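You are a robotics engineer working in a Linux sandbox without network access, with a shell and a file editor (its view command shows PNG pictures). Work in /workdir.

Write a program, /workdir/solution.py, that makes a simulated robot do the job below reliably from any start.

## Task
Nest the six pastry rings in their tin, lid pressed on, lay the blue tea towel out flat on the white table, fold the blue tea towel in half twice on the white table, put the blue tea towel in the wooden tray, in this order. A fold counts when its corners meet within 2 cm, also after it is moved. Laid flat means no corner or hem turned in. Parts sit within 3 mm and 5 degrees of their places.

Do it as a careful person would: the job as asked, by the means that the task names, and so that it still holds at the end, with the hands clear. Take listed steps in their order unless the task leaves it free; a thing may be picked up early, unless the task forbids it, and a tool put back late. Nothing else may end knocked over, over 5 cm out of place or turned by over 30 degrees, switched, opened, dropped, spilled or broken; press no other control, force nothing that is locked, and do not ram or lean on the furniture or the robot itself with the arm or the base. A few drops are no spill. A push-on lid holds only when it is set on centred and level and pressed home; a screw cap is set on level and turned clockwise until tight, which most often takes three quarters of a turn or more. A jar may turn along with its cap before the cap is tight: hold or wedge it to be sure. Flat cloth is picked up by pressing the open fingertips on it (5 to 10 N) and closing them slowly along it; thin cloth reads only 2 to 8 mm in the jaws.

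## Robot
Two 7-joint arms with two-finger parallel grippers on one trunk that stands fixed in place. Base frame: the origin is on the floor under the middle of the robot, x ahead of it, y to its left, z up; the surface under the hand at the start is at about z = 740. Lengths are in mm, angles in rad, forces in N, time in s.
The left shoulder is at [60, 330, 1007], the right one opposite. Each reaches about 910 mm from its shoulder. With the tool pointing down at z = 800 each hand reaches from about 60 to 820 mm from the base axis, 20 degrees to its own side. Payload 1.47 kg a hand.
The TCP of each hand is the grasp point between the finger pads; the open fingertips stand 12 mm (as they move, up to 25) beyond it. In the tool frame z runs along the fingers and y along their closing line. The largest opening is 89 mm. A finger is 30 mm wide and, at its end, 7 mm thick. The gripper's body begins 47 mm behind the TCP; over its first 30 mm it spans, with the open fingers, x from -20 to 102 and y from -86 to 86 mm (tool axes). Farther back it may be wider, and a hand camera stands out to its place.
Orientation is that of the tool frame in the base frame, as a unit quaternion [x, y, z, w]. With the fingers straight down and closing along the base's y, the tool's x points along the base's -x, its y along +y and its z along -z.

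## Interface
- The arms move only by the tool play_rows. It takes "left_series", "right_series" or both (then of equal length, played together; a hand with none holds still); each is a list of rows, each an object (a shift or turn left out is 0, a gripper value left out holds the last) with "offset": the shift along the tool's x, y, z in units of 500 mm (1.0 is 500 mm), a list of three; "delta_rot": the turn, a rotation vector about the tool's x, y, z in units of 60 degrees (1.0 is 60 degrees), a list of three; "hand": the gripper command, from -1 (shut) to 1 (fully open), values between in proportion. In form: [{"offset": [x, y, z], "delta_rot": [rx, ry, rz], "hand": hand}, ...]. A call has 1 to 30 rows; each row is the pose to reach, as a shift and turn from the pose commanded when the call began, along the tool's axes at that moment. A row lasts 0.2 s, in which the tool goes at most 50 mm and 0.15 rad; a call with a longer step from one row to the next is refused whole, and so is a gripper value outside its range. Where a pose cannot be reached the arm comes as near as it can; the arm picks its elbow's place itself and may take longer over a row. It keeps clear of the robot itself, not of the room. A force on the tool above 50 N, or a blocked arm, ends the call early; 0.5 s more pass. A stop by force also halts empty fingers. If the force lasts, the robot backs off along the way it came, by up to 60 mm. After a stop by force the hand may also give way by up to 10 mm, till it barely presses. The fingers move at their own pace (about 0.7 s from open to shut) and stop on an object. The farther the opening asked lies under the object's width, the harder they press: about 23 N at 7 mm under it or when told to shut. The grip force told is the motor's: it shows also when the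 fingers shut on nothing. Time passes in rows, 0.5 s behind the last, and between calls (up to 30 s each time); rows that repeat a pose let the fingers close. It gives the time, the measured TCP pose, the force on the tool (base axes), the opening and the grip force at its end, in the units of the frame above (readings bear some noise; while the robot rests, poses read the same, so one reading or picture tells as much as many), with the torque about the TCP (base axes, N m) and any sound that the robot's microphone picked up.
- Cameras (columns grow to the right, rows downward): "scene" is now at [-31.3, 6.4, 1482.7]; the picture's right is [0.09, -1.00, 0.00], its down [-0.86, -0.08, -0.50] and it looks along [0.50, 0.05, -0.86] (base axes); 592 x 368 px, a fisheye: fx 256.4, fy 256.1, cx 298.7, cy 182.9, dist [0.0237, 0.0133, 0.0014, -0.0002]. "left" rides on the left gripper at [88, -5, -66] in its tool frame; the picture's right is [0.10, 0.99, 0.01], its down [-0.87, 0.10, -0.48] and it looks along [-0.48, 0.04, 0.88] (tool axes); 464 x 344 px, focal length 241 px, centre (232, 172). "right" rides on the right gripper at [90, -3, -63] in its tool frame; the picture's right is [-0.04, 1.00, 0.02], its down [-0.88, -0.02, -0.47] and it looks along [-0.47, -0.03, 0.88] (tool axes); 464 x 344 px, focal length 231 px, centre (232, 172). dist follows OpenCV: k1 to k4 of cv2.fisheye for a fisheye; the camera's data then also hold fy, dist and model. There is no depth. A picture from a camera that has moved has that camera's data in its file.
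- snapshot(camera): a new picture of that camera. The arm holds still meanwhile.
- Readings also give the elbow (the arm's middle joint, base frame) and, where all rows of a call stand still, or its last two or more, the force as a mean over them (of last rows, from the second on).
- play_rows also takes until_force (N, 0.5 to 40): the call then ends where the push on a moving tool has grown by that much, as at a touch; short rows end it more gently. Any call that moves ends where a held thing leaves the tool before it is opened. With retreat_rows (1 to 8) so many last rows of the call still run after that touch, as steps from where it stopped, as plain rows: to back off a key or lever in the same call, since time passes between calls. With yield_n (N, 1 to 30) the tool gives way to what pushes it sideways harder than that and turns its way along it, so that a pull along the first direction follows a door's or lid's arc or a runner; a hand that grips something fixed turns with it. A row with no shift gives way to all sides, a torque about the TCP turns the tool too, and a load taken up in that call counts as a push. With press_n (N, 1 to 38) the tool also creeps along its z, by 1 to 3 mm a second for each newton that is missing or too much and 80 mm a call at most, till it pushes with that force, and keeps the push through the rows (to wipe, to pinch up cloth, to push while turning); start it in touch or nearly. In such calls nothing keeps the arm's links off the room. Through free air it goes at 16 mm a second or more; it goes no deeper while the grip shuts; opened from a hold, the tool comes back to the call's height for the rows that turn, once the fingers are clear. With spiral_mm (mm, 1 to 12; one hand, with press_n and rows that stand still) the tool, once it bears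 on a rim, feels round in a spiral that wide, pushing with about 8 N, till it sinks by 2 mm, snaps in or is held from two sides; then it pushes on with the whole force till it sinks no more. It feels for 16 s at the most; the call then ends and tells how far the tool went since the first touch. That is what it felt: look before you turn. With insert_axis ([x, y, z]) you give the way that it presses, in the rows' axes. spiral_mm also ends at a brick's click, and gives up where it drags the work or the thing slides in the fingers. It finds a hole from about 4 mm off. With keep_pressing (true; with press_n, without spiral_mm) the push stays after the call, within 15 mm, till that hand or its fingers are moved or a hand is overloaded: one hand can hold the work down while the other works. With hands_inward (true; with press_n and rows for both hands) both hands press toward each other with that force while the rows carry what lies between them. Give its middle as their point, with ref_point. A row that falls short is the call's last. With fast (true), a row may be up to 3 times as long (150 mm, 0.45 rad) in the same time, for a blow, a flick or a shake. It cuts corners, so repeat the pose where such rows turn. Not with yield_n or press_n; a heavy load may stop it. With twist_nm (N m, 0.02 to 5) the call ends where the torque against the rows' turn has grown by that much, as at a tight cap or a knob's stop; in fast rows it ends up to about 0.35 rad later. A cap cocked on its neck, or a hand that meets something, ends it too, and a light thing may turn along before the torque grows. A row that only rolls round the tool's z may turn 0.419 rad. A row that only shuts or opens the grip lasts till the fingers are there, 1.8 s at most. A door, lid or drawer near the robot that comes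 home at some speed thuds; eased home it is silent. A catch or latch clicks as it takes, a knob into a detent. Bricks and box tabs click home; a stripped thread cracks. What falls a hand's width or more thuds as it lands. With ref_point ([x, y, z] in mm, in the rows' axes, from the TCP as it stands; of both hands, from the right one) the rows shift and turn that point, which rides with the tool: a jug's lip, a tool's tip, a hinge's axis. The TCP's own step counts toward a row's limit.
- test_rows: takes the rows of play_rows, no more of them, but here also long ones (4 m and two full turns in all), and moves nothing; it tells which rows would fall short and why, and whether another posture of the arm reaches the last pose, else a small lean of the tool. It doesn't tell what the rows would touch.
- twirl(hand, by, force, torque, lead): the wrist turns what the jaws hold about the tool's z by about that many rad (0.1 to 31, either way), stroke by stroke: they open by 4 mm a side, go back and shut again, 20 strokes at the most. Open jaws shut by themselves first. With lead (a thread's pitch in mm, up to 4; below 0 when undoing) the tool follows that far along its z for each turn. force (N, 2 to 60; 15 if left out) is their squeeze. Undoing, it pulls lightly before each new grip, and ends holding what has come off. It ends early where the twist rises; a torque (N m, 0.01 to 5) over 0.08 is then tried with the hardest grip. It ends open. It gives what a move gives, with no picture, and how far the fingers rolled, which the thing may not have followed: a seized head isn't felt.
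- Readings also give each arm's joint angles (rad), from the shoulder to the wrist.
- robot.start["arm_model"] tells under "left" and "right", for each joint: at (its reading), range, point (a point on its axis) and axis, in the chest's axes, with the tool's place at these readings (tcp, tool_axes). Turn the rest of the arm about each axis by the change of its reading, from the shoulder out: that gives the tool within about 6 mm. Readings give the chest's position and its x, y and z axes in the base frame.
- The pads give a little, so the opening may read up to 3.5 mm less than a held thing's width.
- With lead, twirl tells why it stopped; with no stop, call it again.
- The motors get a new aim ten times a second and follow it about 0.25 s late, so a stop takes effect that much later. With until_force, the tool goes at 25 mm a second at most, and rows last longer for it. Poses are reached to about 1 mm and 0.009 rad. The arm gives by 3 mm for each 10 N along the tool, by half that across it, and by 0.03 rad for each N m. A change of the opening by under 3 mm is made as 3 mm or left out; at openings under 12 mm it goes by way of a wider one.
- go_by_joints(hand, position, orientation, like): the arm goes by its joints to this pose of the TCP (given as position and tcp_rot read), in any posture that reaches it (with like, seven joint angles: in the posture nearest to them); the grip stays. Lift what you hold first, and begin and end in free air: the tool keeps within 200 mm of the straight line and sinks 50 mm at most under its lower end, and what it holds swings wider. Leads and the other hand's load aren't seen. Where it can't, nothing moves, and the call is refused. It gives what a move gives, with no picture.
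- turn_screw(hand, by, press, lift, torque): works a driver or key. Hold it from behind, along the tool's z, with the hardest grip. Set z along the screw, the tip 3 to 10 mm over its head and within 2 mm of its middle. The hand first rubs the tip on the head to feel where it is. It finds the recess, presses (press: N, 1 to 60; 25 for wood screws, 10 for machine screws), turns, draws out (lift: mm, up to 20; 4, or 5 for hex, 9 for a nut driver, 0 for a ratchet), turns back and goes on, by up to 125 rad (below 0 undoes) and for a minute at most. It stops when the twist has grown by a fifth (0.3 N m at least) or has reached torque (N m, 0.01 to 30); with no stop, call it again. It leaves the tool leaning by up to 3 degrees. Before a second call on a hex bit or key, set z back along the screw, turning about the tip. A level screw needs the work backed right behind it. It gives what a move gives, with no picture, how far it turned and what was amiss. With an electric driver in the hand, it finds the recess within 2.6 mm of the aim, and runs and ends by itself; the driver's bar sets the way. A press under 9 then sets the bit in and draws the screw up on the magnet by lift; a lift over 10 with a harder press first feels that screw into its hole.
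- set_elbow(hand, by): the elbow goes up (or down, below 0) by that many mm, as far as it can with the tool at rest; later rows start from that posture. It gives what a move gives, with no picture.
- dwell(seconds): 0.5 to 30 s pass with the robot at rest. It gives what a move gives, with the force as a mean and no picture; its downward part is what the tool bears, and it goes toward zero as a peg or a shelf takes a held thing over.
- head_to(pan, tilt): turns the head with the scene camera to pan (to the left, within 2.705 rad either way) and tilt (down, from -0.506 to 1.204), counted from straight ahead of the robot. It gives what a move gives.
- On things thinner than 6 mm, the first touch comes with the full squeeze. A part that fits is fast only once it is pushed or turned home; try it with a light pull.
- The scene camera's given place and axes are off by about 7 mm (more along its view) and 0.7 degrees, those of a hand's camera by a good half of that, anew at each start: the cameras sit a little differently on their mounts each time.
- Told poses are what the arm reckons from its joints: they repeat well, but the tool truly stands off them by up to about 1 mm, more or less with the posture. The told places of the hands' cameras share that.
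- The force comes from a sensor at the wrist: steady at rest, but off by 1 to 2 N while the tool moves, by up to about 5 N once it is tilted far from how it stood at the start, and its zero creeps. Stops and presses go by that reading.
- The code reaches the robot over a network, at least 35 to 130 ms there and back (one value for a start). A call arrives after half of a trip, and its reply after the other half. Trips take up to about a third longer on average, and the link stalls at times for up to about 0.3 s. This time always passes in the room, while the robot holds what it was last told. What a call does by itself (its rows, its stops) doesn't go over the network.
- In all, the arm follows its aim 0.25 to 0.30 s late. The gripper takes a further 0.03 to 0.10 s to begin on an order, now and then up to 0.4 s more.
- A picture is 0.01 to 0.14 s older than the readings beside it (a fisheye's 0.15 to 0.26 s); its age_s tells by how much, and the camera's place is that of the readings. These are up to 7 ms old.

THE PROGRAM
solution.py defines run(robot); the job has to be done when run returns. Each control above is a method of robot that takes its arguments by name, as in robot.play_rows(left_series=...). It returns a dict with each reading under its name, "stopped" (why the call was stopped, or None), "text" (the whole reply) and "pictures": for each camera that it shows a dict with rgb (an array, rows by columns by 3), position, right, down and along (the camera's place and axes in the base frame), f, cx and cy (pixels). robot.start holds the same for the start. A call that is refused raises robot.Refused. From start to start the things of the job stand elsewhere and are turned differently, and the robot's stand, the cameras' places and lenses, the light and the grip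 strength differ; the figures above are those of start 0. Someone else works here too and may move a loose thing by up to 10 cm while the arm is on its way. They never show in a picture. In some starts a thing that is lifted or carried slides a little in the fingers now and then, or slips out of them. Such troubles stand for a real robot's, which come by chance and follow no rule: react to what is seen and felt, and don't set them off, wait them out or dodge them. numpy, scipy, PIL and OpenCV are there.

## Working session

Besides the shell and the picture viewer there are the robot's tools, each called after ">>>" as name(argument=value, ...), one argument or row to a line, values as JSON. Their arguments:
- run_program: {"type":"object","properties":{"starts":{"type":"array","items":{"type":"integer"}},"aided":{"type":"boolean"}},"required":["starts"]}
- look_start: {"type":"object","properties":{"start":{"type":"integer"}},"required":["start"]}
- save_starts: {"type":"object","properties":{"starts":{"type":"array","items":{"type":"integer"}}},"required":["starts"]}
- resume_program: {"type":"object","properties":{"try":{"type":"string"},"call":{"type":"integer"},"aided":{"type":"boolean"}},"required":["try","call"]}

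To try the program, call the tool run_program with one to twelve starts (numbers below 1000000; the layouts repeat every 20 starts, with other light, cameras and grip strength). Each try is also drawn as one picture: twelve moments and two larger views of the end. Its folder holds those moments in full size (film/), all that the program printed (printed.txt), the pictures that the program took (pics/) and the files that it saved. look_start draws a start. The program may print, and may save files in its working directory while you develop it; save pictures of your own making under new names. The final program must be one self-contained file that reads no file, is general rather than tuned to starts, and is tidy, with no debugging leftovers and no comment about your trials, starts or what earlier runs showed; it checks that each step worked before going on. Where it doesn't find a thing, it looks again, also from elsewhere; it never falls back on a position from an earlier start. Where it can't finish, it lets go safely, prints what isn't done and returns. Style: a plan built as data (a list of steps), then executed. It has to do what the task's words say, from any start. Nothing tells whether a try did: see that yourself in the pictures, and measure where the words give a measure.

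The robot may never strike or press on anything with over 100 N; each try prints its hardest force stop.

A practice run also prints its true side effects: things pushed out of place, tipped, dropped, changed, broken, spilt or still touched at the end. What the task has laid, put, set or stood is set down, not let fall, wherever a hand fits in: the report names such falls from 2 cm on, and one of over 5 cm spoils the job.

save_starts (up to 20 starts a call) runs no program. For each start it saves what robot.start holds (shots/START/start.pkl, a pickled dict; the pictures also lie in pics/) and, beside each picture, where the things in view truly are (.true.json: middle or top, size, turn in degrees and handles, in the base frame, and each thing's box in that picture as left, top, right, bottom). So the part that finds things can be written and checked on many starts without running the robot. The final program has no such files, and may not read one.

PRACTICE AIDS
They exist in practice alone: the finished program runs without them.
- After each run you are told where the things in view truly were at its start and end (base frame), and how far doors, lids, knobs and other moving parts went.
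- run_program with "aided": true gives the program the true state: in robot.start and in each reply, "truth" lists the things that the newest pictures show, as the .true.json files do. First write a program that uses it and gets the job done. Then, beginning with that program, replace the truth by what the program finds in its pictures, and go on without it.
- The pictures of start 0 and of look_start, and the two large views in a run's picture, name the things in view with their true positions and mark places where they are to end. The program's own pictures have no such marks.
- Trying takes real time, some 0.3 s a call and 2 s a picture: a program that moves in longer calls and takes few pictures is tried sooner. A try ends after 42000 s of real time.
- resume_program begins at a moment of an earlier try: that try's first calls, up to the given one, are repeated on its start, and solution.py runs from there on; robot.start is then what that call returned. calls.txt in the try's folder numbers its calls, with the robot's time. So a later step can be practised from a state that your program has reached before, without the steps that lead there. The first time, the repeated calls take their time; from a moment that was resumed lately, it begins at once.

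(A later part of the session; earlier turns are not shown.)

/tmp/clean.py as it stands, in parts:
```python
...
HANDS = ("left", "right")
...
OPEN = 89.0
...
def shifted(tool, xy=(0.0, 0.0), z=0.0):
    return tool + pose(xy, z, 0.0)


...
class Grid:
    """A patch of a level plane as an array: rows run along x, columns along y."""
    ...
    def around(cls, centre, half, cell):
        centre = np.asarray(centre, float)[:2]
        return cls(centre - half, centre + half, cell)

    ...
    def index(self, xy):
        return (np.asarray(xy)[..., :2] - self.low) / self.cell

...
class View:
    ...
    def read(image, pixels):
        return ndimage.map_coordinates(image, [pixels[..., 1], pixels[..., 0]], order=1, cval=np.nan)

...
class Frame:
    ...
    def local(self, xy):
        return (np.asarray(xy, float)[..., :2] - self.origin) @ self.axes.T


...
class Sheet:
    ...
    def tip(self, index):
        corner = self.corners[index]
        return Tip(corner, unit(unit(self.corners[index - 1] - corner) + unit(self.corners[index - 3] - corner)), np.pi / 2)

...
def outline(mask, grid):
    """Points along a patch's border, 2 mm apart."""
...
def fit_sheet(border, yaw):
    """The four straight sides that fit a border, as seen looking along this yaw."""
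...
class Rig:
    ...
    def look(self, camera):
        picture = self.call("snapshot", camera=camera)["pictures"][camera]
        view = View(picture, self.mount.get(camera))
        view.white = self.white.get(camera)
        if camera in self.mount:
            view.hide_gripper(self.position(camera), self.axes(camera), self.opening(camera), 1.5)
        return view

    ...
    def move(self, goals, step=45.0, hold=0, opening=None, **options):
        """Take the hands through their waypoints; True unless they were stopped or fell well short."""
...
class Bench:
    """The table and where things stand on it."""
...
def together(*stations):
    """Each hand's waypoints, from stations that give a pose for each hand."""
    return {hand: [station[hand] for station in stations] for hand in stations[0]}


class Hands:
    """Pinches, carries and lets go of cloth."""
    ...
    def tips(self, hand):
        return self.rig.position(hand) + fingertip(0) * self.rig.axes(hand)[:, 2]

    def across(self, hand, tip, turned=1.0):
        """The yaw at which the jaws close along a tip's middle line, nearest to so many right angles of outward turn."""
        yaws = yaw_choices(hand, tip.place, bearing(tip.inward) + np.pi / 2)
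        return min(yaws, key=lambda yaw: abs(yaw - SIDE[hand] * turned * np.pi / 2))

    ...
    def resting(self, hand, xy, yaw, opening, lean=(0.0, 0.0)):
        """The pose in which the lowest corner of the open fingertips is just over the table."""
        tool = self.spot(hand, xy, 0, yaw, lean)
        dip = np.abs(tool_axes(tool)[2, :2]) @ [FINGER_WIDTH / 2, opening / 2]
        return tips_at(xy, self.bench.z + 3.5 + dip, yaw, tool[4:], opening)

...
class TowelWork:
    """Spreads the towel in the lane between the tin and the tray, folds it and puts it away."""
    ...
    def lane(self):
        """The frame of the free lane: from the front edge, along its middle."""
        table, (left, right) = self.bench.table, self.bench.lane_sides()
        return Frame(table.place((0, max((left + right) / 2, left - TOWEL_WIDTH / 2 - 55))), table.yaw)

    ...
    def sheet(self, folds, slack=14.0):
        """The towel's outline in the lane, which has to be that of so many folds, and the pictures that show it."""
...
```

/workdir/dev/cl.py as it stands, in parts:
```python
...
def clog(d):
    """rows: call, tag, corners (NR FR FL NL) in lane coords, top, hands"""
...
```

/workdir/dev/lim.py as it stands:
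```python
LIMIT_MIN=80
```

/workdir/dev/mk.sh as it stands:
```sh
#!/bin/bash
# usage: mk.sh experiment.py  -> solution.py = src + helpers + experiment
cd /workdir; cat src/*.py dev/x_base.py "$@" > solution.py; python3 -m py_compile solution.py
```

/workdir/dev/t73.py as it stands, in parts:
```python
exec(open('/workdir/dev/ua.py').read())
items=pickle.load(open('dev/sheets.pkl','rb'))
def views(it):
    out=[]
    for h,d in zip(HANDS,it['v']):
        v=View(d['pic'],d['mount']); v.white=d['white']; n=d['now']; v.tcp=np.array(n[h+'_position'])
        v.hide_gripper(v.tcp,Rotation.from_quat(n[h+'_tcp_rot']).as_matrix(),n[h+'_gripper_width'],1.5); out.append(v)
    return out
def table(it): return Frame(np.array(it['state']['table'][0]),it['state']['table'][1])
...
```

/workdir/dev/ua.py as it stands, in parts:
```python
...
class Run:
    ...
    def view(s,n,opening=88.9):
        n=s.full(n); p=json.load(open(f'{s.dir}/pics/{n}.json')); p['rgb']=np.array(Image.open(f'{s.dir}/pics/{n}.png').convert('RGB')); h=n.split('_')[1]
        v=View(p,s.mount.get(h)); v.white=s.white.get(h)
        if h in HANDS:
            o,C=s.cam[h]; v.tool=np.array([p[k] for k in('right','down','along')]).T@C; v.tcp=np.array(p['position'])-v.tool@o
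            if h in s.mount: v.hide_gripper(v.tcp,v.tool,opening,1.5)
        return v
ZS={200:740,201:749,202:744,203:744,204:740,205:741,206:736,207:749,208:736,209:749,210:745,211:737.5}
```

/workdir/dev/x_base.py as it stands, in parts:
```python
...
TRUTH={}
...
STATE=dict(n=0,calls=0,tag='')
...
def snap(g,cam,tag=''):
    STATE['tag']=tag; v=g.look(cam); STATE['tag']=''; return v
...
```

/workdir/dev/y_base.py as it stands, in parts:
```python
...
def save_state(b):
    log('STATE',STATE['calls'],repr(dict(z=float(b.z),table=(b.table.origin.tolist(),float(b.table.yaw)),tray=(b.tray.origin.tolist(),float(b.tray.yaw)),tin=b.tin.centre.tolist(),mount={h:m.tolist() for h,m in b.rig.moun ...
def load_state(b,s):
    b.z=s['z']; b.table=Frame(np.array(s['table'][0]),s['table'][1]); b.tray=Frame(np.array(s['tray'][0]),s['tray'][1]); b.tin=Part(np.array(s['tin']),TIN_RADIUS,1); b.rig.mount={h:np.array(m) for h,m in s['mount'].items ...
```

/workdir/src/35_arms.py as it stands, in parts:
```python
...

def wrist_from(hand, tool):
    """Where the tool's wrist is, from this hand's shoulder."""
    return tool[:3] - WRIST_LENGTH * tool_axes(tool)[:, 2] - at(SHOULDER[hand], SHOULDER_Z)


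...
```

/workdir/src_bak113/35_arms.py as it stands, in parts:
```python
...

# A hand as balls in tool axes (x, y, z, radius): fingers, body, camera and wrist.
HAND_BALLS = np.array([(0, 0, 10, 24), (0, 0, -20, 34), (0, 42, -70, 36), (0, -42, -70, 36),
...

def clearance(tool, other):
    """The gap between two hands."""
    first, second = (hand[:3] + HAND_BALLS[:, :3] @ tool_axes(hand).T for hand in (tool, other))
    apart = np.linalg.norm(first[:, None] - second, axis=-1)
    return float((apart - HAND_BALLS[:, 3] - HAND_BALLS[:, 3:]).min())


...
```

View /workdir/view/m.png

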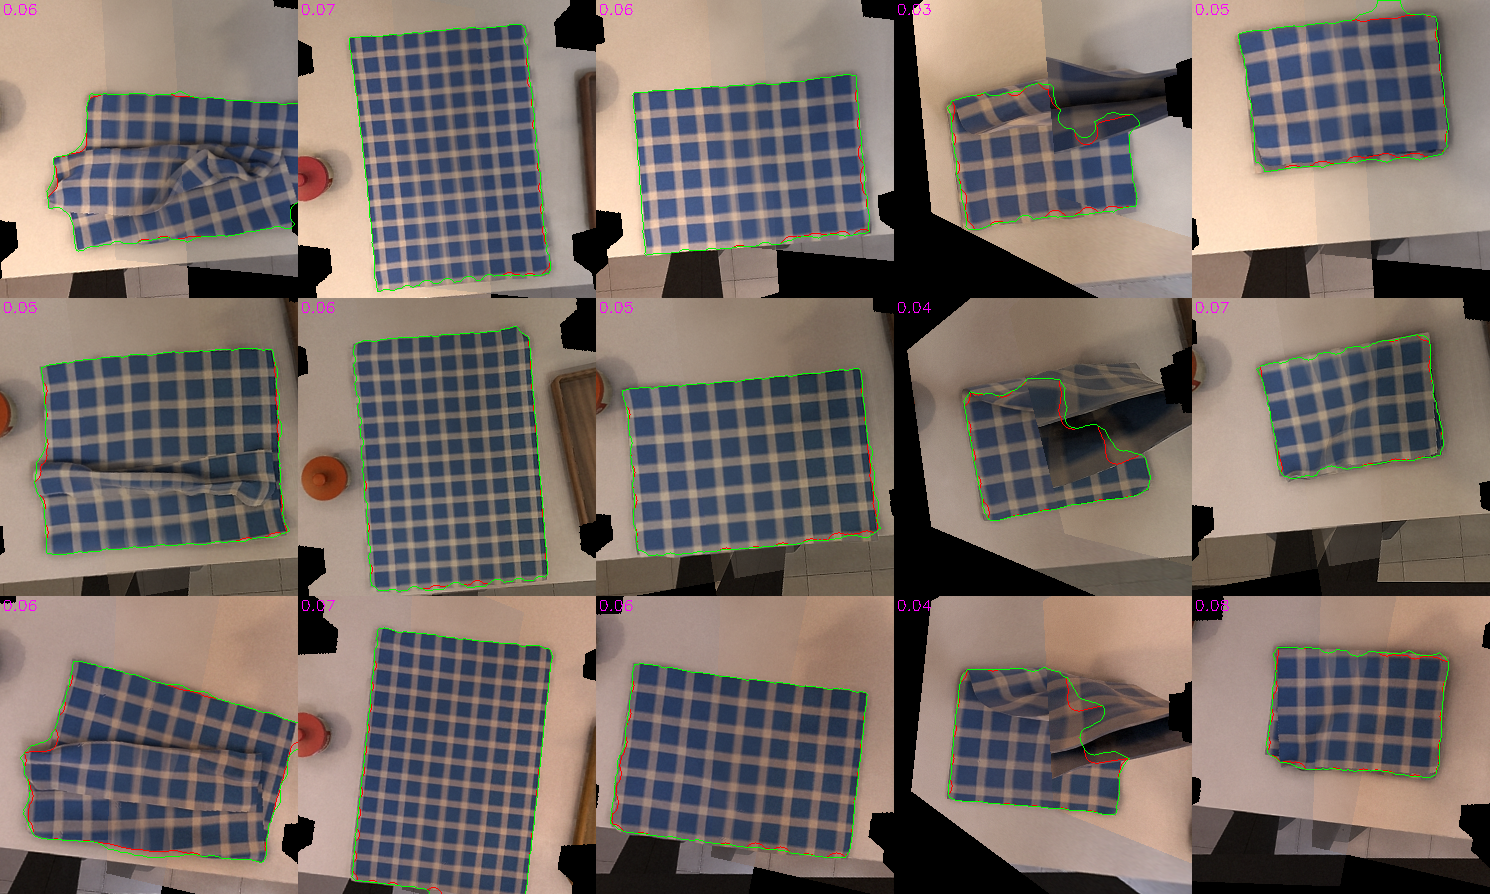

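```bash
cd /workdir && sed -i 's/hem \& (along < 0.085)/hem \& (np.abs(along - 0.035) < 0.045)/' dev/t74.py && cat > dev/t75.py <<'EOF'
import sys
exec(open('/workdir/dev/t74.py').read())
import collections
res=collections.defaultdict(list)
SZ=dict(flat=[470,330]*2,half=[235,330]*2,quarter=[165,235]*2)
R=Run('114_203',744)
cases=[(it['name'],it['kind'],views(it),it['state']['z'],table(it),it['corners']) for it in items if it['kind'] in SZ]
cases+=[('203_%d'%a,k,[R.view(a),R.view(a+1)],744,R.table,None) for a,k in ((471,'flat'),(482,'half'),(489,'half'),(534,'quarter'))]
for name,kind,vs,z,tb,c in cases:
    g=Grid.around((vs[0].tcp+vs[1].tcp)/2,330 if kind=='flat' else 260,1.5); o=[]
    for f in (old_mask,new_mask):
        try: sh=fit_sheet(outline(f(vs,g,z+3,tb),g),tb.yaw)
        except Stuck: break
        e=np.linalg.norm(sh.corners-c[np.argmin(cdist(sh.corners,c[:,:2]),axis=1),:2],axis=1).mean() if kind=='flat' and c is not None else 0
        o.append(np.r_[sh.sides-SZ[kind],sh.flaw,e,sh.blunt])
    if len(o)==2:
        res[kind].append(o)
        if np.abs(o[0]-o[1])[:6].max()>3.5: print(name,kind,o[0][:6].round(),o[1][:6].round())
for k,v in res.items(): print(k,np.median(v,axis=0).round(1),np.subtract(*np.percentile(v,[84,16],axis=0)).round(1)/2,sep='\n')
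EOF
time python dev/t75.py
```

```text
086_start66/004 quarter [  6.   3.   7. -10.  16.   0.] [10.  2.  5. -9. 16.  0.]
087_start66/002 quarter [ 6.  3.  6. -9. 16.  0.] [10.  2.  5. -8. 16.  0.]
100_start100/074 flat [-2. -7.  1. -1. 10.  4.] [11. -7. -1. -1. 10.  7.]
100_start100/076 half [ 3. -2.  1.  6.  9.  0.] [ 7.  1. -0.  4.  9.  0.]
100_start100/086 quarter [ 6. -2.  4. -3.  7.  0.] [24. -1. -2. -4. 10.  0.]
100_start103/115 half [-2. -3.  2.  5.  9.  0.] [ 6. -3. -1.  4.  9.  0.]
100_start103/125 quarter [  8.   4.   4. -10.   5.   0.] [19.  4.  5. -9. 14.  0.]
100_start112/112 flat [-0. -7.  2.  1.  9.  5.] [ 9. -7. -3.  2. 13.  7.]
100_start113/076 flat [  3. -10.  -1.  -4.  14.   4.] [ 3. -9. -1. -3.  7.  4.]
102_start119/072 half [-1. -4. -3.  4. 13.  0.] [-1. -3. -3.  5.  7.  0.]
102_start119/082 quarter [  8.   6.   3. -11.   7.   0.] [10.  7.  3. -7.  8.  0.]
102_start120/081 half [-0.  1. -1.  5. 13.  0.] [ 1.  1. -0.  5.  7.  0.]
102_start121/089 quarter [ 7.  3.  5. -3.  8.  0.] [14.  2.  4. -1.  9.  0.]
102_start123/134 flat [ 1. -5. -3. -0. 12.  2.] [ 4. -5.  5. -0. 12.  5.]
102_start123/098 quarter [ 7.  3.  4. -6.  9.  0.] [16.  1.  8. -2. 12.  0.]
102_start125/082 quarter [11.  2.  4.  0. 15.  0.] [11.  2.  4.  4. 15.  0.]
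102_start126/113 quarter [ 5. -3.  2.  4. 12.  0.] [ 4. -0.  2.  8. 13.  0.]
108_start131/079 half [ 17.  -9. -26.  10.  14.   0.] [ 32.  -5. -17.   2.  16.   0.]
108_start134/126 quarter [ 48. -69.  -1.  -3.  32.   0.] [ 64. -65.  -8.  -3.  41.   0.]
108_start148/071 half [-2.  3.  2.  5.  8.  0.] [3. 3. 1. 5. 8. 0.]
110_start142/052 quarter [ 207.  -83.  173. -109.   73.    0.] [ 207.  -97.  173. -104.   64.    0.]
110_start143/080 quarter [ 7.  1.  2. -7.  6.  0.] [ 7. -1.  3. -3.  5.  0.]
110_start145/069 half [-2. -1.  1.  3. 11.  0.] [-2. -0.  1.  4.  6.  0.]
110_start147/053 half [ 50. -91. 133. -52.  72.   0.] [ 52. -83. 127. -67.  54.   0.]
110_start155/080 quarter [7. 0. 4. 0. 9. 0.] [ 8. -1.  9.  1. 10.  0.]
111_start158/070 half [ 1.  4.  2.  6. 15.  0.] [ 1.  5.  2.  6. 11.  0.]
111_start164/080 half [ 1.  2.  0.  6. 16.  0.] [ 1.  2.  0.  6. 10.  0.]
111_start167/071 flat [ 3. -3. -0.  1. 14.  3.] [13. -3. -3.  1. 14.  5.]
111_start167/083 quarter [5. 2. 1. 1. 6. 0.] [25.  3. -5.  0. 10.  0.]
111_start169/099 flat [-3. -2. -1. -2.  6.  4.] [ 1. -2. -2. -1.  6.  4.]
111_start175/082 half [-0.  2.  1.  6. 12.  0.] [-1.  2.  1.  6.  8.  0.]
203_471 flat [-10.  -3.   5. -10.   9.   0.] [-3. -3.  2. -8.  9.  0.]
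203_482 half [-11.  -4.   6.   1.   7.   0.] [-7. -4.  5.  2.  5.  0.]
203_534 quarter [-1. -1.  4. -4.  6.  0.] [17. -2. -0. -1. 12.  0.]
quarter
[[ 6.9  2.9  3.7 -4.5  8.6  0.   4.9  4.6  3.6  7.5]
 [ 7.8  2.4  3.8 -4.4  9.3  0.   5.3  4.7  3.5  6.8]]
[[2.05 2.05 2.5  4.7  4.5  0.   1.95 1.7  1.2  5.35]
 [3.3  2.35 3.05 4.7  4.65 0.   3.3  2.1  1.3  7.  ]]
flat
[[ 0.9 -2.4  0.8  1.1  9.9  3.7  9.   6.   6.1  5.6]
 [ 1.5 -2.3  0.6  1.3 10.   3.8  9.   6.2  6.1  5.4]]
[[2.45 3.15 2.05 2.5  1.8  1.3  2.75 1.75 2.1  2.3 ]
 [2.5  3.2  2.2  2.55 1.8  1.4  3.   1.85 2.15 2.4 ]]
half
[[-0.4 -0.1  0.3  5.5  9.7  0.   8.5  1.7  1.8  4.5]
 [-0.   0.4 -0.2  5.4  8.6  0.   7.7  1.7  1.7  4.6]]
[[1.4  3.   1.8  1.9  2.7  0.   3.8  1.95 0.8  3.  ]
 [1.3  2.85 1.8  1.95 2.45 0.   3.4  2.3  0.9  2.85]]
real	0m24.028s
user	0m22.547s
sys	0m2.915s
```

```bash
cd /workdir && python - <<'EOF'
s=open('dev/x_base.py').read()
if 'def clearance' not in s:
    o=open('src_bak113/35_arms.py').read(); a=o.index('# A hand as balls'); b=o.index('def wrist_from')
    open('dev/x_base.py','w').write(s+o[a:b])
EOF
cat > dev/t76.py <<'EOF'
exec(open('/workdir/dev/ua.py').read())
T={203:((575,-458,-86),(529,166)),206:((564,-463,-83),(577,148)),204:((621,-318,-83),(593,266)),209:((482,-432,-97),(498,151)),211:((567,-378,-78),(513,174)),207:((563,-339,-82),(579,272)),208:((441,-435,-87),(482,169))}
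S={}
for st,(tray,tin) in T.items():
    R=Run('114_%d'%st,ZS[st])
    S[st]=dict(z=float(ZS[st]),table=(R.table.origin.tolist(),float(R.table.yaw)),tray=([float(tray[0]),float(tray[1])],float(np.radians(tray[2]+90))),tin=[float(t) for t in tin],mount={h:m.tolist() for h,m in R.mount.items()},white={h:m.tolist() for h,m in R.white.items()},f=R.view(R.names[3]).picture['f'])
    print(st,S[st]['f'],S[st]['table'])
open('dev/states114.py','w').write('STATES='+repr(S)+'\n')
EOF
python dev/t76.py
cat > dev/y7.py <<'EOF'
# resume the plan at step FROM with the state that fits this start's camera
_mk7=make_plan
def make_plan(b):
    f=b.rig.look('left').picture['f']; key=min(STATES,key=lambda k:abs(STATES[k]['f']-f)); load_state(b,STATES[key]); print('state',key)
    plan=_mk7(b); names=[s.name for s in plan]
    return plan[names.index(FROM):names.index(TO)+1]
EOF
cat > dev/y8.py <<'EOF'
FROM='fold the towel in half'; TO='fold the towel in half again'
_carry=Hands.carry
def carry(self,goals,*a,**k):
    _carry(self,goals,*a,**k)
    if STATE['tag'] in('clasp','fold_again') and 'right' in goals:
        tag=STATE['tag']; snap(self.rig,'right','x'+tag); STATE['tag']=tag
Hands.carry=carry
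EOF
bash dev/mk.sh dev/y_base.py dev/lim.py dev/y6.py dev/states114.py dev/y7.py dev/y8.py; cat dev/cl.py
```

```text
203 247.6 ([296.0, 0.0], 0.08290313946973066)
206 225.2 ([320.0, 0.0], 0.05672320068981571)
204 231.9 ([342.0, 0.0], -0.004363323129985824)
209 225.4 ([250.0, 0.0], -0.08726646259971647)
211 214.3 ([288.0, 0.0], 0.08726646259971647)
207 241.7 ([364.0, 0.0], 0.06981317007977318)
208 223.0 ([222.0, 0.0], 0.0)
import re,ast,os
exec(open('/workdir/dev/common.py').read())
def rundir(k): return 'runs/%s_start%s'%tuple(k.split('_')) if not k.startswith('runs') else k
def state(d):
    S=[l for l in open(d+'/log.txt') if l.startswith('STATE')]
    s=ast.literal_eval(S[0].split(' ',2)[2]); tab=Frame(np.array(s['table'][0]),s['table'][1])
    left=tab.local(np.array(s['tin']))[1]-LID_RADIUS; right=tab.local(Frame(np.array(s['tray'][0]),s['tray'][1]).place(rectangle(TRAY_SIZE)))[:,1].max()
    return s,tab,Frame(tab.place((0,max((left+right)/2,left-220))),tab.yaw)
def clog(d):
    """rows: call, tag, corners (NR FR FL NL) in lane coords, top, hands"""
    s,tab,lane=state(d); R=[]; order=[0,1,2,3]
    for l in open(d+'/corners.txt'):
        n,tag,c,top,h=ast.literal_eval(l); c=np.array(c); c=np.c_[lane.local(c),c[:,2]-s['z']]; h=np.array(h); h=np.c_[lane.local(h),h[:,2]-s['z'],h[:,3]]
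        if np.sort(cdist(c,c).ravel())[4]>290 and c[:,2].max()<40:
            k=np.argsort(c[:,0]); near=k[:2][np.argsort(c[k[:2],1])]; far=k[2:][np.argsort(c[k[2:],1])]; order=[near[0],far[0],far[1],near[1]]
        R.append((n,tag,c[order],top-s['z'],h))
    return R
f=lambda v:'(%d,%d|%d)'%tuple(np.round(v[:3]))
if __name__=='__main__' and len(sys.argv)>1 and sys.argv[0].endswith('cl.py'):
    for a in sys.argv[1:]:
        k,n0,n1=a.split(':'); print(k); last=None
        for n,tag,c,top,h in clog(rundir(k)):
            if int(n0)<=n<=int(n1) and (last is None or np.abs(c-last).max()>1.6):
                print(n,tag[:7],*map(f,c),'g%d'%cdist(c,c).max() if cdist(c,c).max()<99 else ''); last=c
```

>>> resume_program(
  try="114_start203",
  call=423,
  aided=true,
)

```text
start 203: the program ran to its end; ended at 887 s after 76 calls; force stops 0; side effects: none; picture: runs/116_start203/film.png
truly, at the start (base frame, mm): smallest pastry ring middle [644.0, 36.0, 759.0], turned -161.0 degrees; very small pastry ring middle [348.0, 234.0, 759.0], turned -179.0 degrees; small pastry ring middle [403.0, 197.0, 759.0], turned -147.0 degrees; medium pastry ring middle [417.0, -45.0, 759.0], turned 40.0 degrees; large pastry ring middle [375.0, -262.0, 759.0], turned 9.0 degrees; largest pastry ring middle [452.0, -274.0, 759.0], turned -81.0 degrees; tin lid middle [428.0, 104.0, 758.0], turned -98.0 degrees; blue tea towel middle [574.0, -76.0, 767.0], its own corners [[654.0, 28.0, 745.0], [672.0, -65.0, 757.0], [457.0, -170.0, 745.0], [617.0, -34.0, 790.0]], 20% lying open; white table top [621.0, 264.0, 744.0], turned -85.0 degrees; linen tray top [575.0, -458.0, 750.0], turned -86.0 degrees; ring tin middle [527.0, 166.0, 763.0], turned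 -84.0 degrees; green t-shirt middle [497.0, 435.0, 772.0], its own corners (two of the hem, then the upper outer ends) [[553.0, 381.0, 746.0], [462.0, 411.0, 745.0], [555.0, 499.0, 745.0], [542.0, 455.0, 781.0]], the middle of its top edge [531.0, 463.0, 773.0], 22% lying open; wooden tray middle [575.0, -458.0, 759.0], turned -86.0 degrees
truly, at the end (base frame, mm): tin lid middle [529.0, 166.0, 788.0], turned -99.0 degrees; blue tea towel middle [476.0, -108.0, 748.0], its own corners [[420.0, -231.0, 759.0], [416.0, -233.0, 745.0], [412.0, -230.0, 746.0], [427.0, -214.0, 749.0]], 27% lying open; white table top [621.0, 264.0, 744.0], turned -85.0 degrees; linen tray top [575.0, -458.0, 750.0], turned -86.0 degrees; ring tin middle [529.0, 166.0, 763.0], turned -84.0 degrees; wooden tray middle [575.0, -458.0, 759.0], turned -86.0 degrees; green t-shirt middle [497.0, 435.0, 772.0], its own corners (two of the hem, then the upper outer ends) [[553.0, 381.0, 746.0], [462.0, 411.0, 745.0], [555.0, 499.0, 745.0], [542.0, 455.0, 781.0]], the middle of its top edge [531.0, 463.0, 773.0], 22% lying open
state 203
Done.
```

```bash
cd /workdir; python - <<'EOF'
s=open('dev/y7.py').read()
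open('dev/y7.py','w').write(s.replace("print('state',key)","print('state',key); save_state(b)"))
exec(open('dev/states114.py').read())
open('runs/116_start203/log.txt','a').write('STATE 0 '+repr(STATES[203])+'\n')
EOF
python dev/cl.py 116_203:0:80; grep '^<' runs/116_start203/log.txt | cut -c1-210 | grep -v fit_sheet; ls runs/116_start203/*.pkl | cut -d/ -f3 | tr '\n' ' '
```

```text
116_203
2 sheet (35,-169|13) (498,-166|1) (491,166|13) (22,159|4) 
6 gather (58,-170|13) (481,-168|1) (473,165|13) (41,159|4) 
7 gather (58,-170|13) (481,-167|1) (470,166|13) (41,159|4) 
8 fold (260,-165|19) (276,-171|14) (268,158|19) (232,161|13) 
9 fold (-22,-161|-20) (-10,-170|-30) (-2,162|-29) (-21,164|-26) 
10 fold (12,-161|16) (4,-170|5) (-1,165|1) (0,165|8) 
20 slide (-20,-171|6) (-18,-180|-9) (-9,153|-20) (-26,154|-11) 
21 slide (-24,-171|0) (-20,-179|-14) (-8,153|-22) (-25,155|-13) 
37 clasp (-24,-171|0) (-20,-179|-14) (-5,126|21) (-17,132|48) 
39 clasp (-27,-166|-7) (-22,-173|-20) (-4,127|21) (-15,145|39) 
42 fold_ag (-27,-165|-7) (-21,-173|-21) (-4,109|38) (-15,117|61) 
47 fold_ag (126,-115|48) (114,-121|39) (122,-86|353) (122,-95|376) 
48 fold_ag (142,-119|51) (132,-125|42) (129,-86|355) (131,-94|379) 
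50 fold_ag (104,-130|1) (99,-127|10) (323,-84|145) (324,-93|169) 
52 fold_ag (104,-130|1) (100,-127|10) (237,-83|131) (238,-92|154) 
56 fold_ag (104,-130|1) (99,-127|10) (241,-97|130) (242,-104|154) 
60 fold_ag (104,-130|1) (99,-127|10) (151,-104|67) (141,-114|89) g96
62 fold_ag (104,-130|1) (99,-127|10) (131,-107|37) (122,-115|59) g62
63 fold_ag (104,-130|1) (98,-127|10) (123,-104|26) (124,-112|50) g55
64 fold_ag (101,-131|1) (98,-128|3) (107,-114|5) (107,-128|23) g22
70 press (100,-131|1) (97,-128|2) (113,-113|5) (104,-130|8) g22
71 press (101,-131|1) (98,-128|2) (113,-113|2) (104,-130|4) g21
72 press (100,-131|1) (97,-128|2) (113,-113|5) (104,-130|15) g22
< sheet (., 0) -> (Sheet([[354, -274], [812, -229], [787, 96], [317, 43]] blunt[4, 4, 1, 1] sides[460, 326, 473, 320] flaw8.2), (., .)) TOWEL [[314, 50, 748], [354, -276, 757], [815, -235, 745], [781, 96, 757]]
< gather (., {left:([548.9, 53.6], 1.67), right:([581.2, -236.3], -1.47)}, 46) -> None (2.30, 2.30)
< fold (.) -> None TOWEL [[292, 54, 752], [330, -270, 760], [323, -280, 749], [291, 54, 745]] open 0.51
< sheet (., 1) -> (Sheet([[331, -274], [552, -254], [528, 71], [295, 53]] blunt[1, 1, 2, 4] sides[222, 327, 232, 330] flaw6.7), (., .)) TOWEL [[292, 54, 752], [330, -270, 760], [323, -280, 749], [291, 54, 745]]
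< sheet (., 1, 20) -> (Sheet([[330, -272], [552, -254], [528, 71], [295, 52]] blunt[2, 0, 2, 3] sides[223, 327, 232, 327] flaw5.6), (., .)) TOWEL [[292, 54, 752], [330, -270, 760], [323, -280, 749], [291, 54, 7
< slide (., Frame([426.7, -100.8] 4.7), Frame([396.2, -113.0] 4.8), -35) -> None (39.70, 39.90)
< sheet (., 1, 20) -> (Sheet([[292, -278], [524, -270], [498, 61], [266, 39]] blunt[1, 3, 2, 1] sides[232, 333, 232, 319] flaw5.7), (., .)) TOWEL [[267, 42, 731], [295, -283, 744], [301, -291, 729], [285, 41, 7
< slide_to_edge (., 1) -> [[292.1, -278.8], [525.0, -270.8], [498.2, 61.8], [266.3, 39.3]] TOWEL [[267, 42, 731], [295, -283, 744], [301, -291, 729], [285, 41, 722]] open 0.5
< clasp (., right, [266.3, 39.3], 1) -> [272.6, 39.8] (88.80, 2.70)
< scoop (., {left:Tip([498.2, 61.8] to-129 a1.57)}, 1.50, 46, 1.50) -> None (2.30, 2.70)
< lying_end (.) -> Frame([421.3, -230.1] 10.2) TOWEL [[550, -182, 898], [420, -231, 745], [415, -229, 754], [548, -174, 875]] open 0.29
< lying_end (.) -> Frame([421.2, -230.4] 10.7) TOWEL [[555, -194, 898], [420, -231, 745], [414, -229, 754], [553, -187, 874]] open 0.28
< press (., {right:Tip([421.2, -230.4] to56 a1.57)}) -> None (69.50, 0.00)
< fold_again (.) -> None TOWEL [[420, -231, 759], [416, -233, 745], [412, -230, 746], [427, -214, 749]] open 0.27
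< sheet (., 2) -> (Sheet([[412, -228], [580, -205], [543, 27], [378, -6]] blunt[4, 6, 3, 6] sides[169, 236, 168, 225] flaw6.0), (., .)) TOWEL [[420, -231, 759], [416, -233, 745], [412, -230, 746], [427, -214, 7
snap_001_left_.pkl snap_002_left_sheet.pkl snap_003_right_sheet.pkl snap_004_left_sheet.pkl snap_005_right_sheet.pkl snap_006_left_sheet.pkl snap_007_right_sheet.pkl snap_008_left_sheet.pkl snap_009_right_sheet.pkl snap_010_right_xfold_again.pkl snap_011_right_xfold_again.pkl snap_012_right_xclasp.pkl snap_013_right_xclasp.pkl snap_014_right_xclasp.pkl snap_015_right_xclasp.pkl snap_016_right_xfold_again.pkl snap_017_right_xfold_again.pkl snap_018_right_xfold_again.pkl snap_019_right_xfold_again.pkl snap_020_left_lying_end.pkl snap_021_right_lying_end.pkl snap_022_right_xfold_again.pkl snap_023_left_lying_end.pkl snap_024_right_lying_end.pkl snap_025_right_xfold_again.pkl snap_026_right_xfold_again.pkl snap_027_right_xfold_again.pkl snap_028_left_sheet.pkl snap_029_right_sheet.pkl 
```

```bash
cd /workdir; cat > dev/t77.py <<'EOF'
import glob,sys
exec(open('/workdir/dev/cl.py').read())
for d in sorted(glob.glob('runs/*_start*')):
    if int(d[5:8])<int(sys.argv[1]) or not os.path.exists(d+'/corners.txt'): continue
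    try: R=clog(d)
    except Exception as e: continue
    idx=[i for i,r in enumerate(R) if r[1]=='clasp' and R[i-1][1]=='fold_again']
    if not idx: continue
    i=idx[-1]; flat=[r for r in R[:i] if r[1]=='sheet' and np.sort(cdist(r[2],r[2]).ravel())[4]>290]
    after=next((r for r in R[i:] if r[1]=='sheet'),None); c=R[i][2]
    if not flat or after is None: continue
    a=after[2]; e=R[-1][2]; rel=lambda a:' '.join(f(a[k]-np.r_[a[1,:2],0]) for k in (0,3,2))
    print(d[5:8],d[14:].ljust(3),'z',flat[-1][2][:,2].round().astype(int),'over',f(c[2]),f(c[3]),'| f2 g%2d'%cdist(a,a).max(),rel(a),'| end g%2d'%cdist(e,e).max(),rel(e))
EOF
python dev/t77.py 102
```

```text
102 118 z [4 1 1 1] over (-21,155|-14) (-24,159|-12) | f2 g50 (22,-45|1) (-5,-35|1) (11,-29|1) | end g336 (-76,-29|5) (-76,259|11) (1,299|11)
102 119 z [1 1 1 1] over (-23,155|-8) (-23,158|-6) | f2 g20 (12,-15|7) (4,-5|9) (10,-7|8) | end g21 (-16,-13|12) (-9,-9|17) (-10,-11|15)
102 120 z [ 0 13  0  3] over (-16,160|-10) (-15,149|-7) | f2 g13 (2,-8|7) (4,5|11) (5,-4|13) | end g34 (10,-2|8) (-22,-7|15) (-24,1|11)
102 121 z [10  1  1  2] over (-25,146|-9) (-28,152|-8) | f2 g11 (10,-2|3) (8,-2|13) (8,-2|11) | end g33 (18,-1|-31) (-5,-3|-6) (-5,-2|-8)
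102 122 z [0 3 0 4] over (-22,155|-10) (-23,158|-7) | f2 g15 (6,-5|0) (3,2|14) (0,-1|11) | end g13 (-3,-6|6) (-2,-4|19) (-2,-2|17)
102 123 z [ 5  1  1 11] over (-23,152|-9) (-26,157|-3) | f2 g16 (8,-5|1) (1,-2|16) (2,-3|14) | end g572 (-467,-11|1) (-476,318|1) (-7,324|7)
102 124 z [ 8 14  1  2] over (-21,152|-27) (-27,148|-22) | f2 g10 (2,-8|1) (4,-7|8) (3,-9|6) | end g21 (-4,-1|7) (-13,-15|16) (-13,-12|13)
102 125 z [3 1 1 6] over (-20,154|-21) (-21,154|-21) | f2 g33 (8,-12|1) (16,-18|7) (30,-15|5) | end g30 (-12,-13|7) (-15,-23|17) (-15,-25|15)
102 126 z [ 3  1 10 12] over (0,156|-29) (-22,151|-24) | f2 g20 (8,-15|1) (5,-17|15) (3,-20|1) | end g18 (-10,-14|7) (-7,-5|19) (-17,-4|7)
102 127 z [10  6  9  0] over (-8,153|-28) (-15,158|-26) | f2 g32 (14,-21|0) (15,-20|2) (26,-19|5) | end g32 (14,-21|0) (15,-20|2) (26,-19|5)
102 128 z [1 9 1 1] over (-20,153|-19) (-20,158|-18) | f2 g14 (10,-10|1) (6,-4|6) (10,0|5) | end g10 (-2,-10|7) (-3,-8|12) (-1,-9|10)
102 129 z [ 5 13 21  1] over (-15,144|-21) (-16,152|-19) | f2 g16 (15,-8|1) (2,-1|5) (6,-3|5) | end g29 (2,-29|7) (-5,-6|10) (-5,-9|10)
108 130 z [ 1  1 16  6] over (-8,149|-17) (-23,152|-6) | f2 g21 (5,-1|2) (-3,5|11) (13,17|4) | end g20 (0,-5|7) (3,2|17) (15,-12|10)
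108 132 z [6 0 2 1] over (-13,156|-12) (-20,146|-6) | f2 g15 (-3,-2|0) (-1,10|9) (-12,9|2) | end g13 (2,2|6) (7,0|15) (8,11|9)
108 133 z [ 0  0 11  0] over (-8,146|-17) (-19,154|-11) | f2 g13 (3,-4|0) (3,1|13) (3,-1|7) | end g10 (-1,-2|6) (-1,-6|16) (-1,-3|11)
108 135 z [ 1  8 16  4] over (-3,141|-17) (-26,158|-5) | f2 g32 (17,-8|7) (-1,-2|9) (18,23|4) | end g31 (-2,-16|13) (-1,-5|18) (27,-17|10)
108 136 z [0 0 0 0] over (-22,149|-5) (-23,154|-4) | f2 g15 (9,-6|2) (2,6|11) (7,-1|14) | end g13 (-1,-4|7) (2,-5|18) (-1,-8|19)
108 137 z [1 5 1 4] over (-23,151|-7) (-22,154|-5) | f2 g12 (5,-6|5) (3,3|13) (-1,3|12) | end g11 (-3,-5|8) (-1,-8|17) (1,-1|17)
108 138 z [3 1 1 8] over (-23,150|-6) (-22,154|-4) | f2 g20 (13,-9|1) (4,-3|18) (2,-5|12) | end g16 (-8,-11|7) (-3,-6|21) (-4,-4|19)
108 140 z [ 1  1 10  5] over (-13,151|-14) (-25,157|-2) | f2 g20 (4,-5|5) (-1,9|18) (-2,7|5) | end g16 (-2,-2|9) (6,-5|23) (5,2|12)
108 141 z [3 8 1 5] over (-20,160|-7) (-18,161|3) | f2 g332 (-9,-4|-25) (2,327|4) (-1,326|-6) | end g332 (-9,-4|-25) (2,327|4) (-1,326|-6)
108 148 z [1 1 1 5] over (-24,150|-5) (-22,154|-2) | f2 g14 (6,-3|1) (-3,-1|12) (-4,-2|11) | end g13 (1,-6|7) (-4,-1|18) (-2,2|17)
109 141 z [3 6 1 5] over (-20,154|-9) (-23,149|-3) | f2 g14 (-1,-3|1) (-3,6|12) (-7,0|5) | end g10 (0,-2|7) (4,5|14) (1,8|9)
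110 139 z [1 1 1 6] over (-20,154|-11) (-23,153|-9) | f2 g12 (1,-2|3) (9,-4|12) (4,-3|9) | end g26 (16,-4|8) (-9,-11|14) (-7,-5|13)
110 142 z [3 5 3 1] over (-16,159|-17) (-19,154|-13) | f2 g 7 (-3,-1|1) (-1,-1|6) (-7,-2|4) | end g 7 (-1,4|7) (-3,2|13) (-5,5|10)
110 143 z [1 1 1 1] over (-24,150|-12) (-23,154|-9) | f2 g12 (8,-5|3) (6,-1|13) (5,-2|12) | end g12 (-3,-5|8) (-4,-7|18) (-5,-5|18)
110 144 z [2 1 1 1] over (-20,154|-9) (-21,145|-9) | f2 g333 (-5,-9|-4) (-1,315|-9) (0,324|-9) | end g333 (-5,-9|-4) (-1,315|-9) (0,324|-9)
110 145 z [1 1 1 4] over (-23,150|-9) (-24,155|-8) | f2 g14 (8,-1|1) (8,-3|12) (8,-2|10) | end g15 (-2,-5|7) (-6,-11|16) (-4,-8|15)
110 146 z [ 4  1 11  1] over (-13,148|-15) (-22,153|-10) | f2 g 9 (3,-1|2) (6,3|10) (4,1|5) | end g12 (1,-1|7) (1,-10|15) (0,-5|10)
110 147 z [ 4 18  1 10] over (-22,157|-10) (-25,150|1) | f2 g16 (-2,-6|1) (1,2|15) (-3,-7|12) | end g15 (-2,1|7) (0,-5|21) (-11,0|17)
110 149 z [1 2 1 1] over (-22,153|-15) (-21,157|-13) | f2 g299 (39,-12|1) (291,-65|7) (293,-62|6) | end g362 (-120,290|54) (-227,282|8) (-1,224|14)
110 151 z [0 0 4 6] over (-17,149|-9) (-24,152|4) | f2 g14 (10,-6|1) (4,0|13) (4,-7|7) | end g16 (-3,-7|6) (-5,-12|18) (-9,-8|12)
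110 154 z [1 1 1 1] over (-21,153|-9) (-22,157|-9) | f2 g16 (9,-7|1) (0,3|10) (3,-3|10) | end g12 (-4,-8|7) (-4,-6|16) (-6,-8|15)
110 155 z [ 1  1  1 10] over (-26,149|-17) (-29,158|-3) | f2 g18 (14,-7|1) (6,-10|13) (11,-9|12) | end g16 (-3,-13|7) (-8,-7|20) (-9,-7|18)
110 161 z [0 5 0 6] over (-22,151|-11) (-27,155|-3) | f2 g18 (7,-6|0) (7,-5|18) (8,-3|14) | end g19 (-3,-7|6) (-8,-14|21) (-5,-11|18)
111 150 z [ 0  0 10  0] over (-15,160|-14) (-20,152|-13) | f2 g11 (-2,0|0) (3,-8|5) (-7,-8|0) | end g16 (3,1|6) (-12,-3|10) (-13,5|6)
111 153 z [1 2 1 1] over (-22,153|-12) (-23,154|-9) | f2 g12 (5,-3|2) (8,-3|12) (8,-6|11) | end g15 (0,-3|7) (-2,-12|18) (-5,-9|17)
111 158 z [4 0 0 1] over (-27,149|-7) (-25,156|-3) | f2 g14 (11,-7|0) (5,-5|13) (5,-8|11) | end g14 (-6,-8|6) (-4,-6|18) (-8,-6|17)
111 159 z [1 1 1 1] over (-22,152|-16) (-21,153|-14) | f2 g12 (5,-2|2) (10,-4|9) (9,-7|8) | end g19 (-1,-3|7) (-12,-14|15) (-14,-10|13)
111 160 z [1 1 1 4] over (-21,155|-12) (-24,155|-4) | f2 g10 (6,-2|3) (6,-2|13) (4,-3|12) | end g13 (-2,-4|7) (-4,-7|19) (-5,-4|16)
111 164 z [ 1 10  1 13] over (-26,150|-1) (-29,155|1) | f2 g14 (9,-4|3) (5,4|15) (4,2|15) | end g13 (-2,-6|9) (-3,-11|21) (2,-5|21)
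111 167 z [3 1 1 1] over (-26,150|-6) (-27,155|-4) | f2 g12 (9,-5|1) (4,-4|12) (4,-7|11) | end g16 (-4,-5|7) (-9,-9|17) (-10,-7|16)
111 169 z [0 0 0 8] over (-22,156|-8) (-25,150|-2) | f2 g15 (1,-3|0) (-1,6|12) (-5,-1|7) | end g12 (-1,-1|6) (3,-2|18) (-1,3|12)
111 171 z [1 1 1 1] over (-17,161|-11) (-19,156|-13) | f2 g14 (-2,-2|1) (-8,10|7) (-12,3|6) | end g15 (0,0|7) (8,11|14) (1,11|13)
111 175 z [9 0 0 0] over (-22,151|-13) (-22,156|-10) | f2 g10 (6,-3|0) (2,-5|9) (2,-6|8) | end g11 (-1,-4|6) (-6,-7|16) (-5,-5|13)
111 181 z [1 2 1 1] over (-21,151|-14) (-22,157|-13) | f2 g11 (9,-4|1) (6,-6|7) (11,-3|7) | end g15 (-4,-6|7) (-9,-11|15) (-7,-10|14)
116 203 z [13  1 13  4] over (-8,153|-22) (-25,155|-13) | f2 g22 (4,-3|1) (8,-2|15) (16,15|5) | end g22 (4,-3|1) (8,-2|15) (16,15|5)
```

```bash
cd /workdir && cat > dev/z_base.py <<'EOF'
def setup(robot):
    b=Bench(robot); f=b.rig.look('left').picture['f']; key=min(STATES,key=lambda k:abs(STATES[k]['f']-f)); load_state(b,STATES[key]); save_state(b)
    return b,TowelWork(b)
def tell(t,tag):
    for h in HANDS: snap(t.rig,h,tag.replace(' ','_'))
    c=np.array(TRUTH['blue tea towel']['own_corners']); c=np.c_[t.lane.local(c),c[:,2]-t.bench.z]
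    if np.sort(cdist(c,c).ravel())[4]>250:
        k=np.argsort(c[:,0]); near=k[:2][np.argsort(c[k[:2],1])]; far=k[2:][np.argsort(c[k[2:],1])]; STATE['order']=[near[0],far[0],far[1],near[1]]
    print(tag,*['(%d,%d|%d)'%tuple(np.round(v)) for v in c[STATE.get('order',[0,1,2,3])]])
EOF
cat > dev/z1.py <<'EOF'
def iron(self,tips,inset,force,rows):
    def pads(inset, height=0.0):
        return {hand: shifted(self.resting(hand, tip.place + inset * tip.inward, self.across(hand, tip, 1), 0), z=height) for hand, tip in tips.items()}
    self.carry(together(pads(48, 55), pads(48, 20)), step=25, opening=0)
    self.carry(together(pads(48, 6), pads(48, 6), pads(inset, 4), pads(inset, 0.5)), step=10)
    self.rig.move(together(*[pads(inset)] * rows), step=3, press_n=force)
    self.carry(pads(inset, 40)); self.carry(pads(inset, 40),opening=OPEN,hold=10)
def run(robot):
    b,t=setup(robot); h=t.hands
    sh,_=t.sheet(0,20); tell(t,'start'); tips={'left':sh.tip(2),'right':sh.tip(0)}
    for inset,force,rows in ((12,6,60),(12,25,15),(22,25,15),(4,25,15)):
        iron(h,tips,inset,force,rows); tell(t,'iron %d %d %d'%(inset,force,rows))
EOF
bash dev/mk.sh dev/y_base.py dev/states114.py dev/z_base.py dev/z1.py
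```

```text
(no output)
```

>>> resume_program(
  try="114_start203",
  call=423,
  aided=true,
)

```text
start 203: the program ran to its end; ended at 830 s after 36 calls; force stops 0; side effects: none; picture: runs/117_start203/film.png
truly, at the start (base frame, mm): smallest pastry ring middle [644.0, 36.0, 759.0], turned -161.0 degrees; very small pastry ring middle [348.0, 234.0, 759.0], turned -179.0 degrees; small pastry ring middle [403.0, 197.0, 759.0], turned -147.0 degrees; medium pastry ring middle [417.0, -45.0, 759.0], turned 40.0 degrees; large pastry ring middle [375.0, -262.0, 759.0], turned 9.0 degrees; largest pastry ring middle [452.0, -274.0, 759.0], turned -81.0 degrees; tin lid middle [428.0, 104.0, 758.0], turned -98.0 degrees; blue tea towel middle [574.0, -76.0, 767.0], its own corners [[654.0, 28.0, 745.0], [672.0, -65.0, 757.0], [457.0, -170.0, 745.0], [617.0, -34.0, 790.0]], 20% lying open; white table top [621.0, 264.0, 744.0], turned -85.0 degrees; linen tray top [575.0, -458.0, 750.0], turned -86.0 degrees; ring tin middle [527.0, 166.0, 763.0], turned -84.0 degrees; green t-shirt middle [497.0, 435.0, 772.0], its own corners (two of the hem, then the upper outer ends) [[553.0, 381.0, 746.0], [462.0, 411.0, 745.0], [555.0, 499.0, 745.0], [542.0, 455.0, 781.0]], the middle of its top edge [531.0, 463.0, 773.0], 22% lying open; wooden tray middle [575.0, -458.0, 759.0], turned -86.0 degrees
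truly, at the end (base frame, mm): tin lid middle [529.0, 166.0, 788.0], turned -99.0 degrees; blue tea towel middle [570.0, -92.0, 745.0], its own corners [[322.0, 54.0, 748.0], [352.0, -278.0, 753.0], [818.0, -235.0, 745.0], [787.0, 95.0, 755.0]], 100% lying open; white table top [621.0, 264.0, 744.0], turned -85.0 degrees; ring tin middle [529.0, 166.0, 763.0], turned -84.0 degrees; wooden tray middle [575.0, -458.0, 759.0], turned -86.0 degrees; green t-shirt middle [497.0, 435.0, 772.0], its own corners (two of the hem, then the upper outer ends) [[553.0, 381.0, 746.0], [462.0, 411.0, 745.0], [555.0, 499.0, 745.0], [542.0, 455.0, 781.0]], the middle of its top edge [531.0, 463.0, 773.0], 22% lying open
start (35,-169|13) (498,-166|1) (491,166|13) (22,159|4)
iron 12 6 60 (35,-169|11) (498,-166|1) (491,167|12) (22,159|4)
iron 12 25 15 (37,-167|11) (501,-166|1) (493,166|13) (27,161|4)
iron 22 25 15 (37,-166|11) (501,-167|1) (494,166|13) (28,162|4)
iron 4 25 15 (33,-171|9) (501,-167|1) (497,165|11) (30,163|4)
```

```bash
cd /workdir && cat dev/pm.py | head -20; python dev/pm.py view/m.png 1.0 3 runs/116_start203/snap_008* runs/116_start203/snap_01[2-6]*; grep -n '#3[0-9]' runs/116_start203/log.txt | cut -c1-170
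```

```text
import sys, cv2, numpy as np, pickle
# usage: pm.py out scale cols pkl-files...
out,sc,cols=sys.argv[1],float(sys.argv[2]),int(sys.argv[3])
ims=[]
for f in sys.argv[4:]:
    im=pickle.load(open(f,'rb'))['pic']['rgb'][:,:,::-1]; im=cv2.resize(im,None,fx=sc,fy=sc,interpolation=cv2.INTER_CUBIC if sc>1 else cv2.INTER_AREA)
    cv2.putText(im,f.split('/')[-1][5:-4],(4,14),0,0.45,(0,255,255),1); ims.append(im)
H=max(i.shape[0] for i in ims);W=max(i.shape[1] for i in ims)
ims=[cv2.copyMakeBorder(i,0,H-i.shape[0],0,W-i.shape[1],0) for i in ims]
while len(ims)%cols: ims.append(np.zeros_like(ims[0]))
cv2.imwrite(out,np.vstack([np.hstack(ims[j:j+cols]) for j in range(0,len(ims),cols)]))
51:  #30 play 9  t=813 real 1.7    ('r', [276.2, 31.0, 792.3], [-0.7, -0.7, -0.7], 88.8)
52:  #31 set_ 0 {'hand': 'right', 'by': 200} t=814 real 0.7  REACH bow: [192.0, -152.0, 1205.9]
57:  #32 snap 12 right
58:  #33 play 9 {'until_force': 5} t=816 real 1.2 stopped in row 5 (right hand): the force on the tool changed by as much as was asked; the commanded pose    ('r', [276.1
59:  #34 play 4  t=818 real 1.0    ('r', [273.6, 28.8, 790.7], [-0.9, -0.2, -0.4], 88.8)
60:  #35 snap 13 right
61:  #36 play 9 {'until_force': 5} t=820 real 1.6    ('r', [273.0, 29.0, 747.9], [-0.5, -0.5, -0.6], 88.8)
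62:  #37 play 13  t=824 real 7.9    ('r', [277.8, -21.6, 788.9], [-0.4, -0.5, -0.8], 88.8)
63:  #38 snap 14 right
64:  #39 play 8  t=826 real 9.4    ('r', [274.5, 18.9, 768.8], [-0.5, -1.5, 3.5], 2.7)
```

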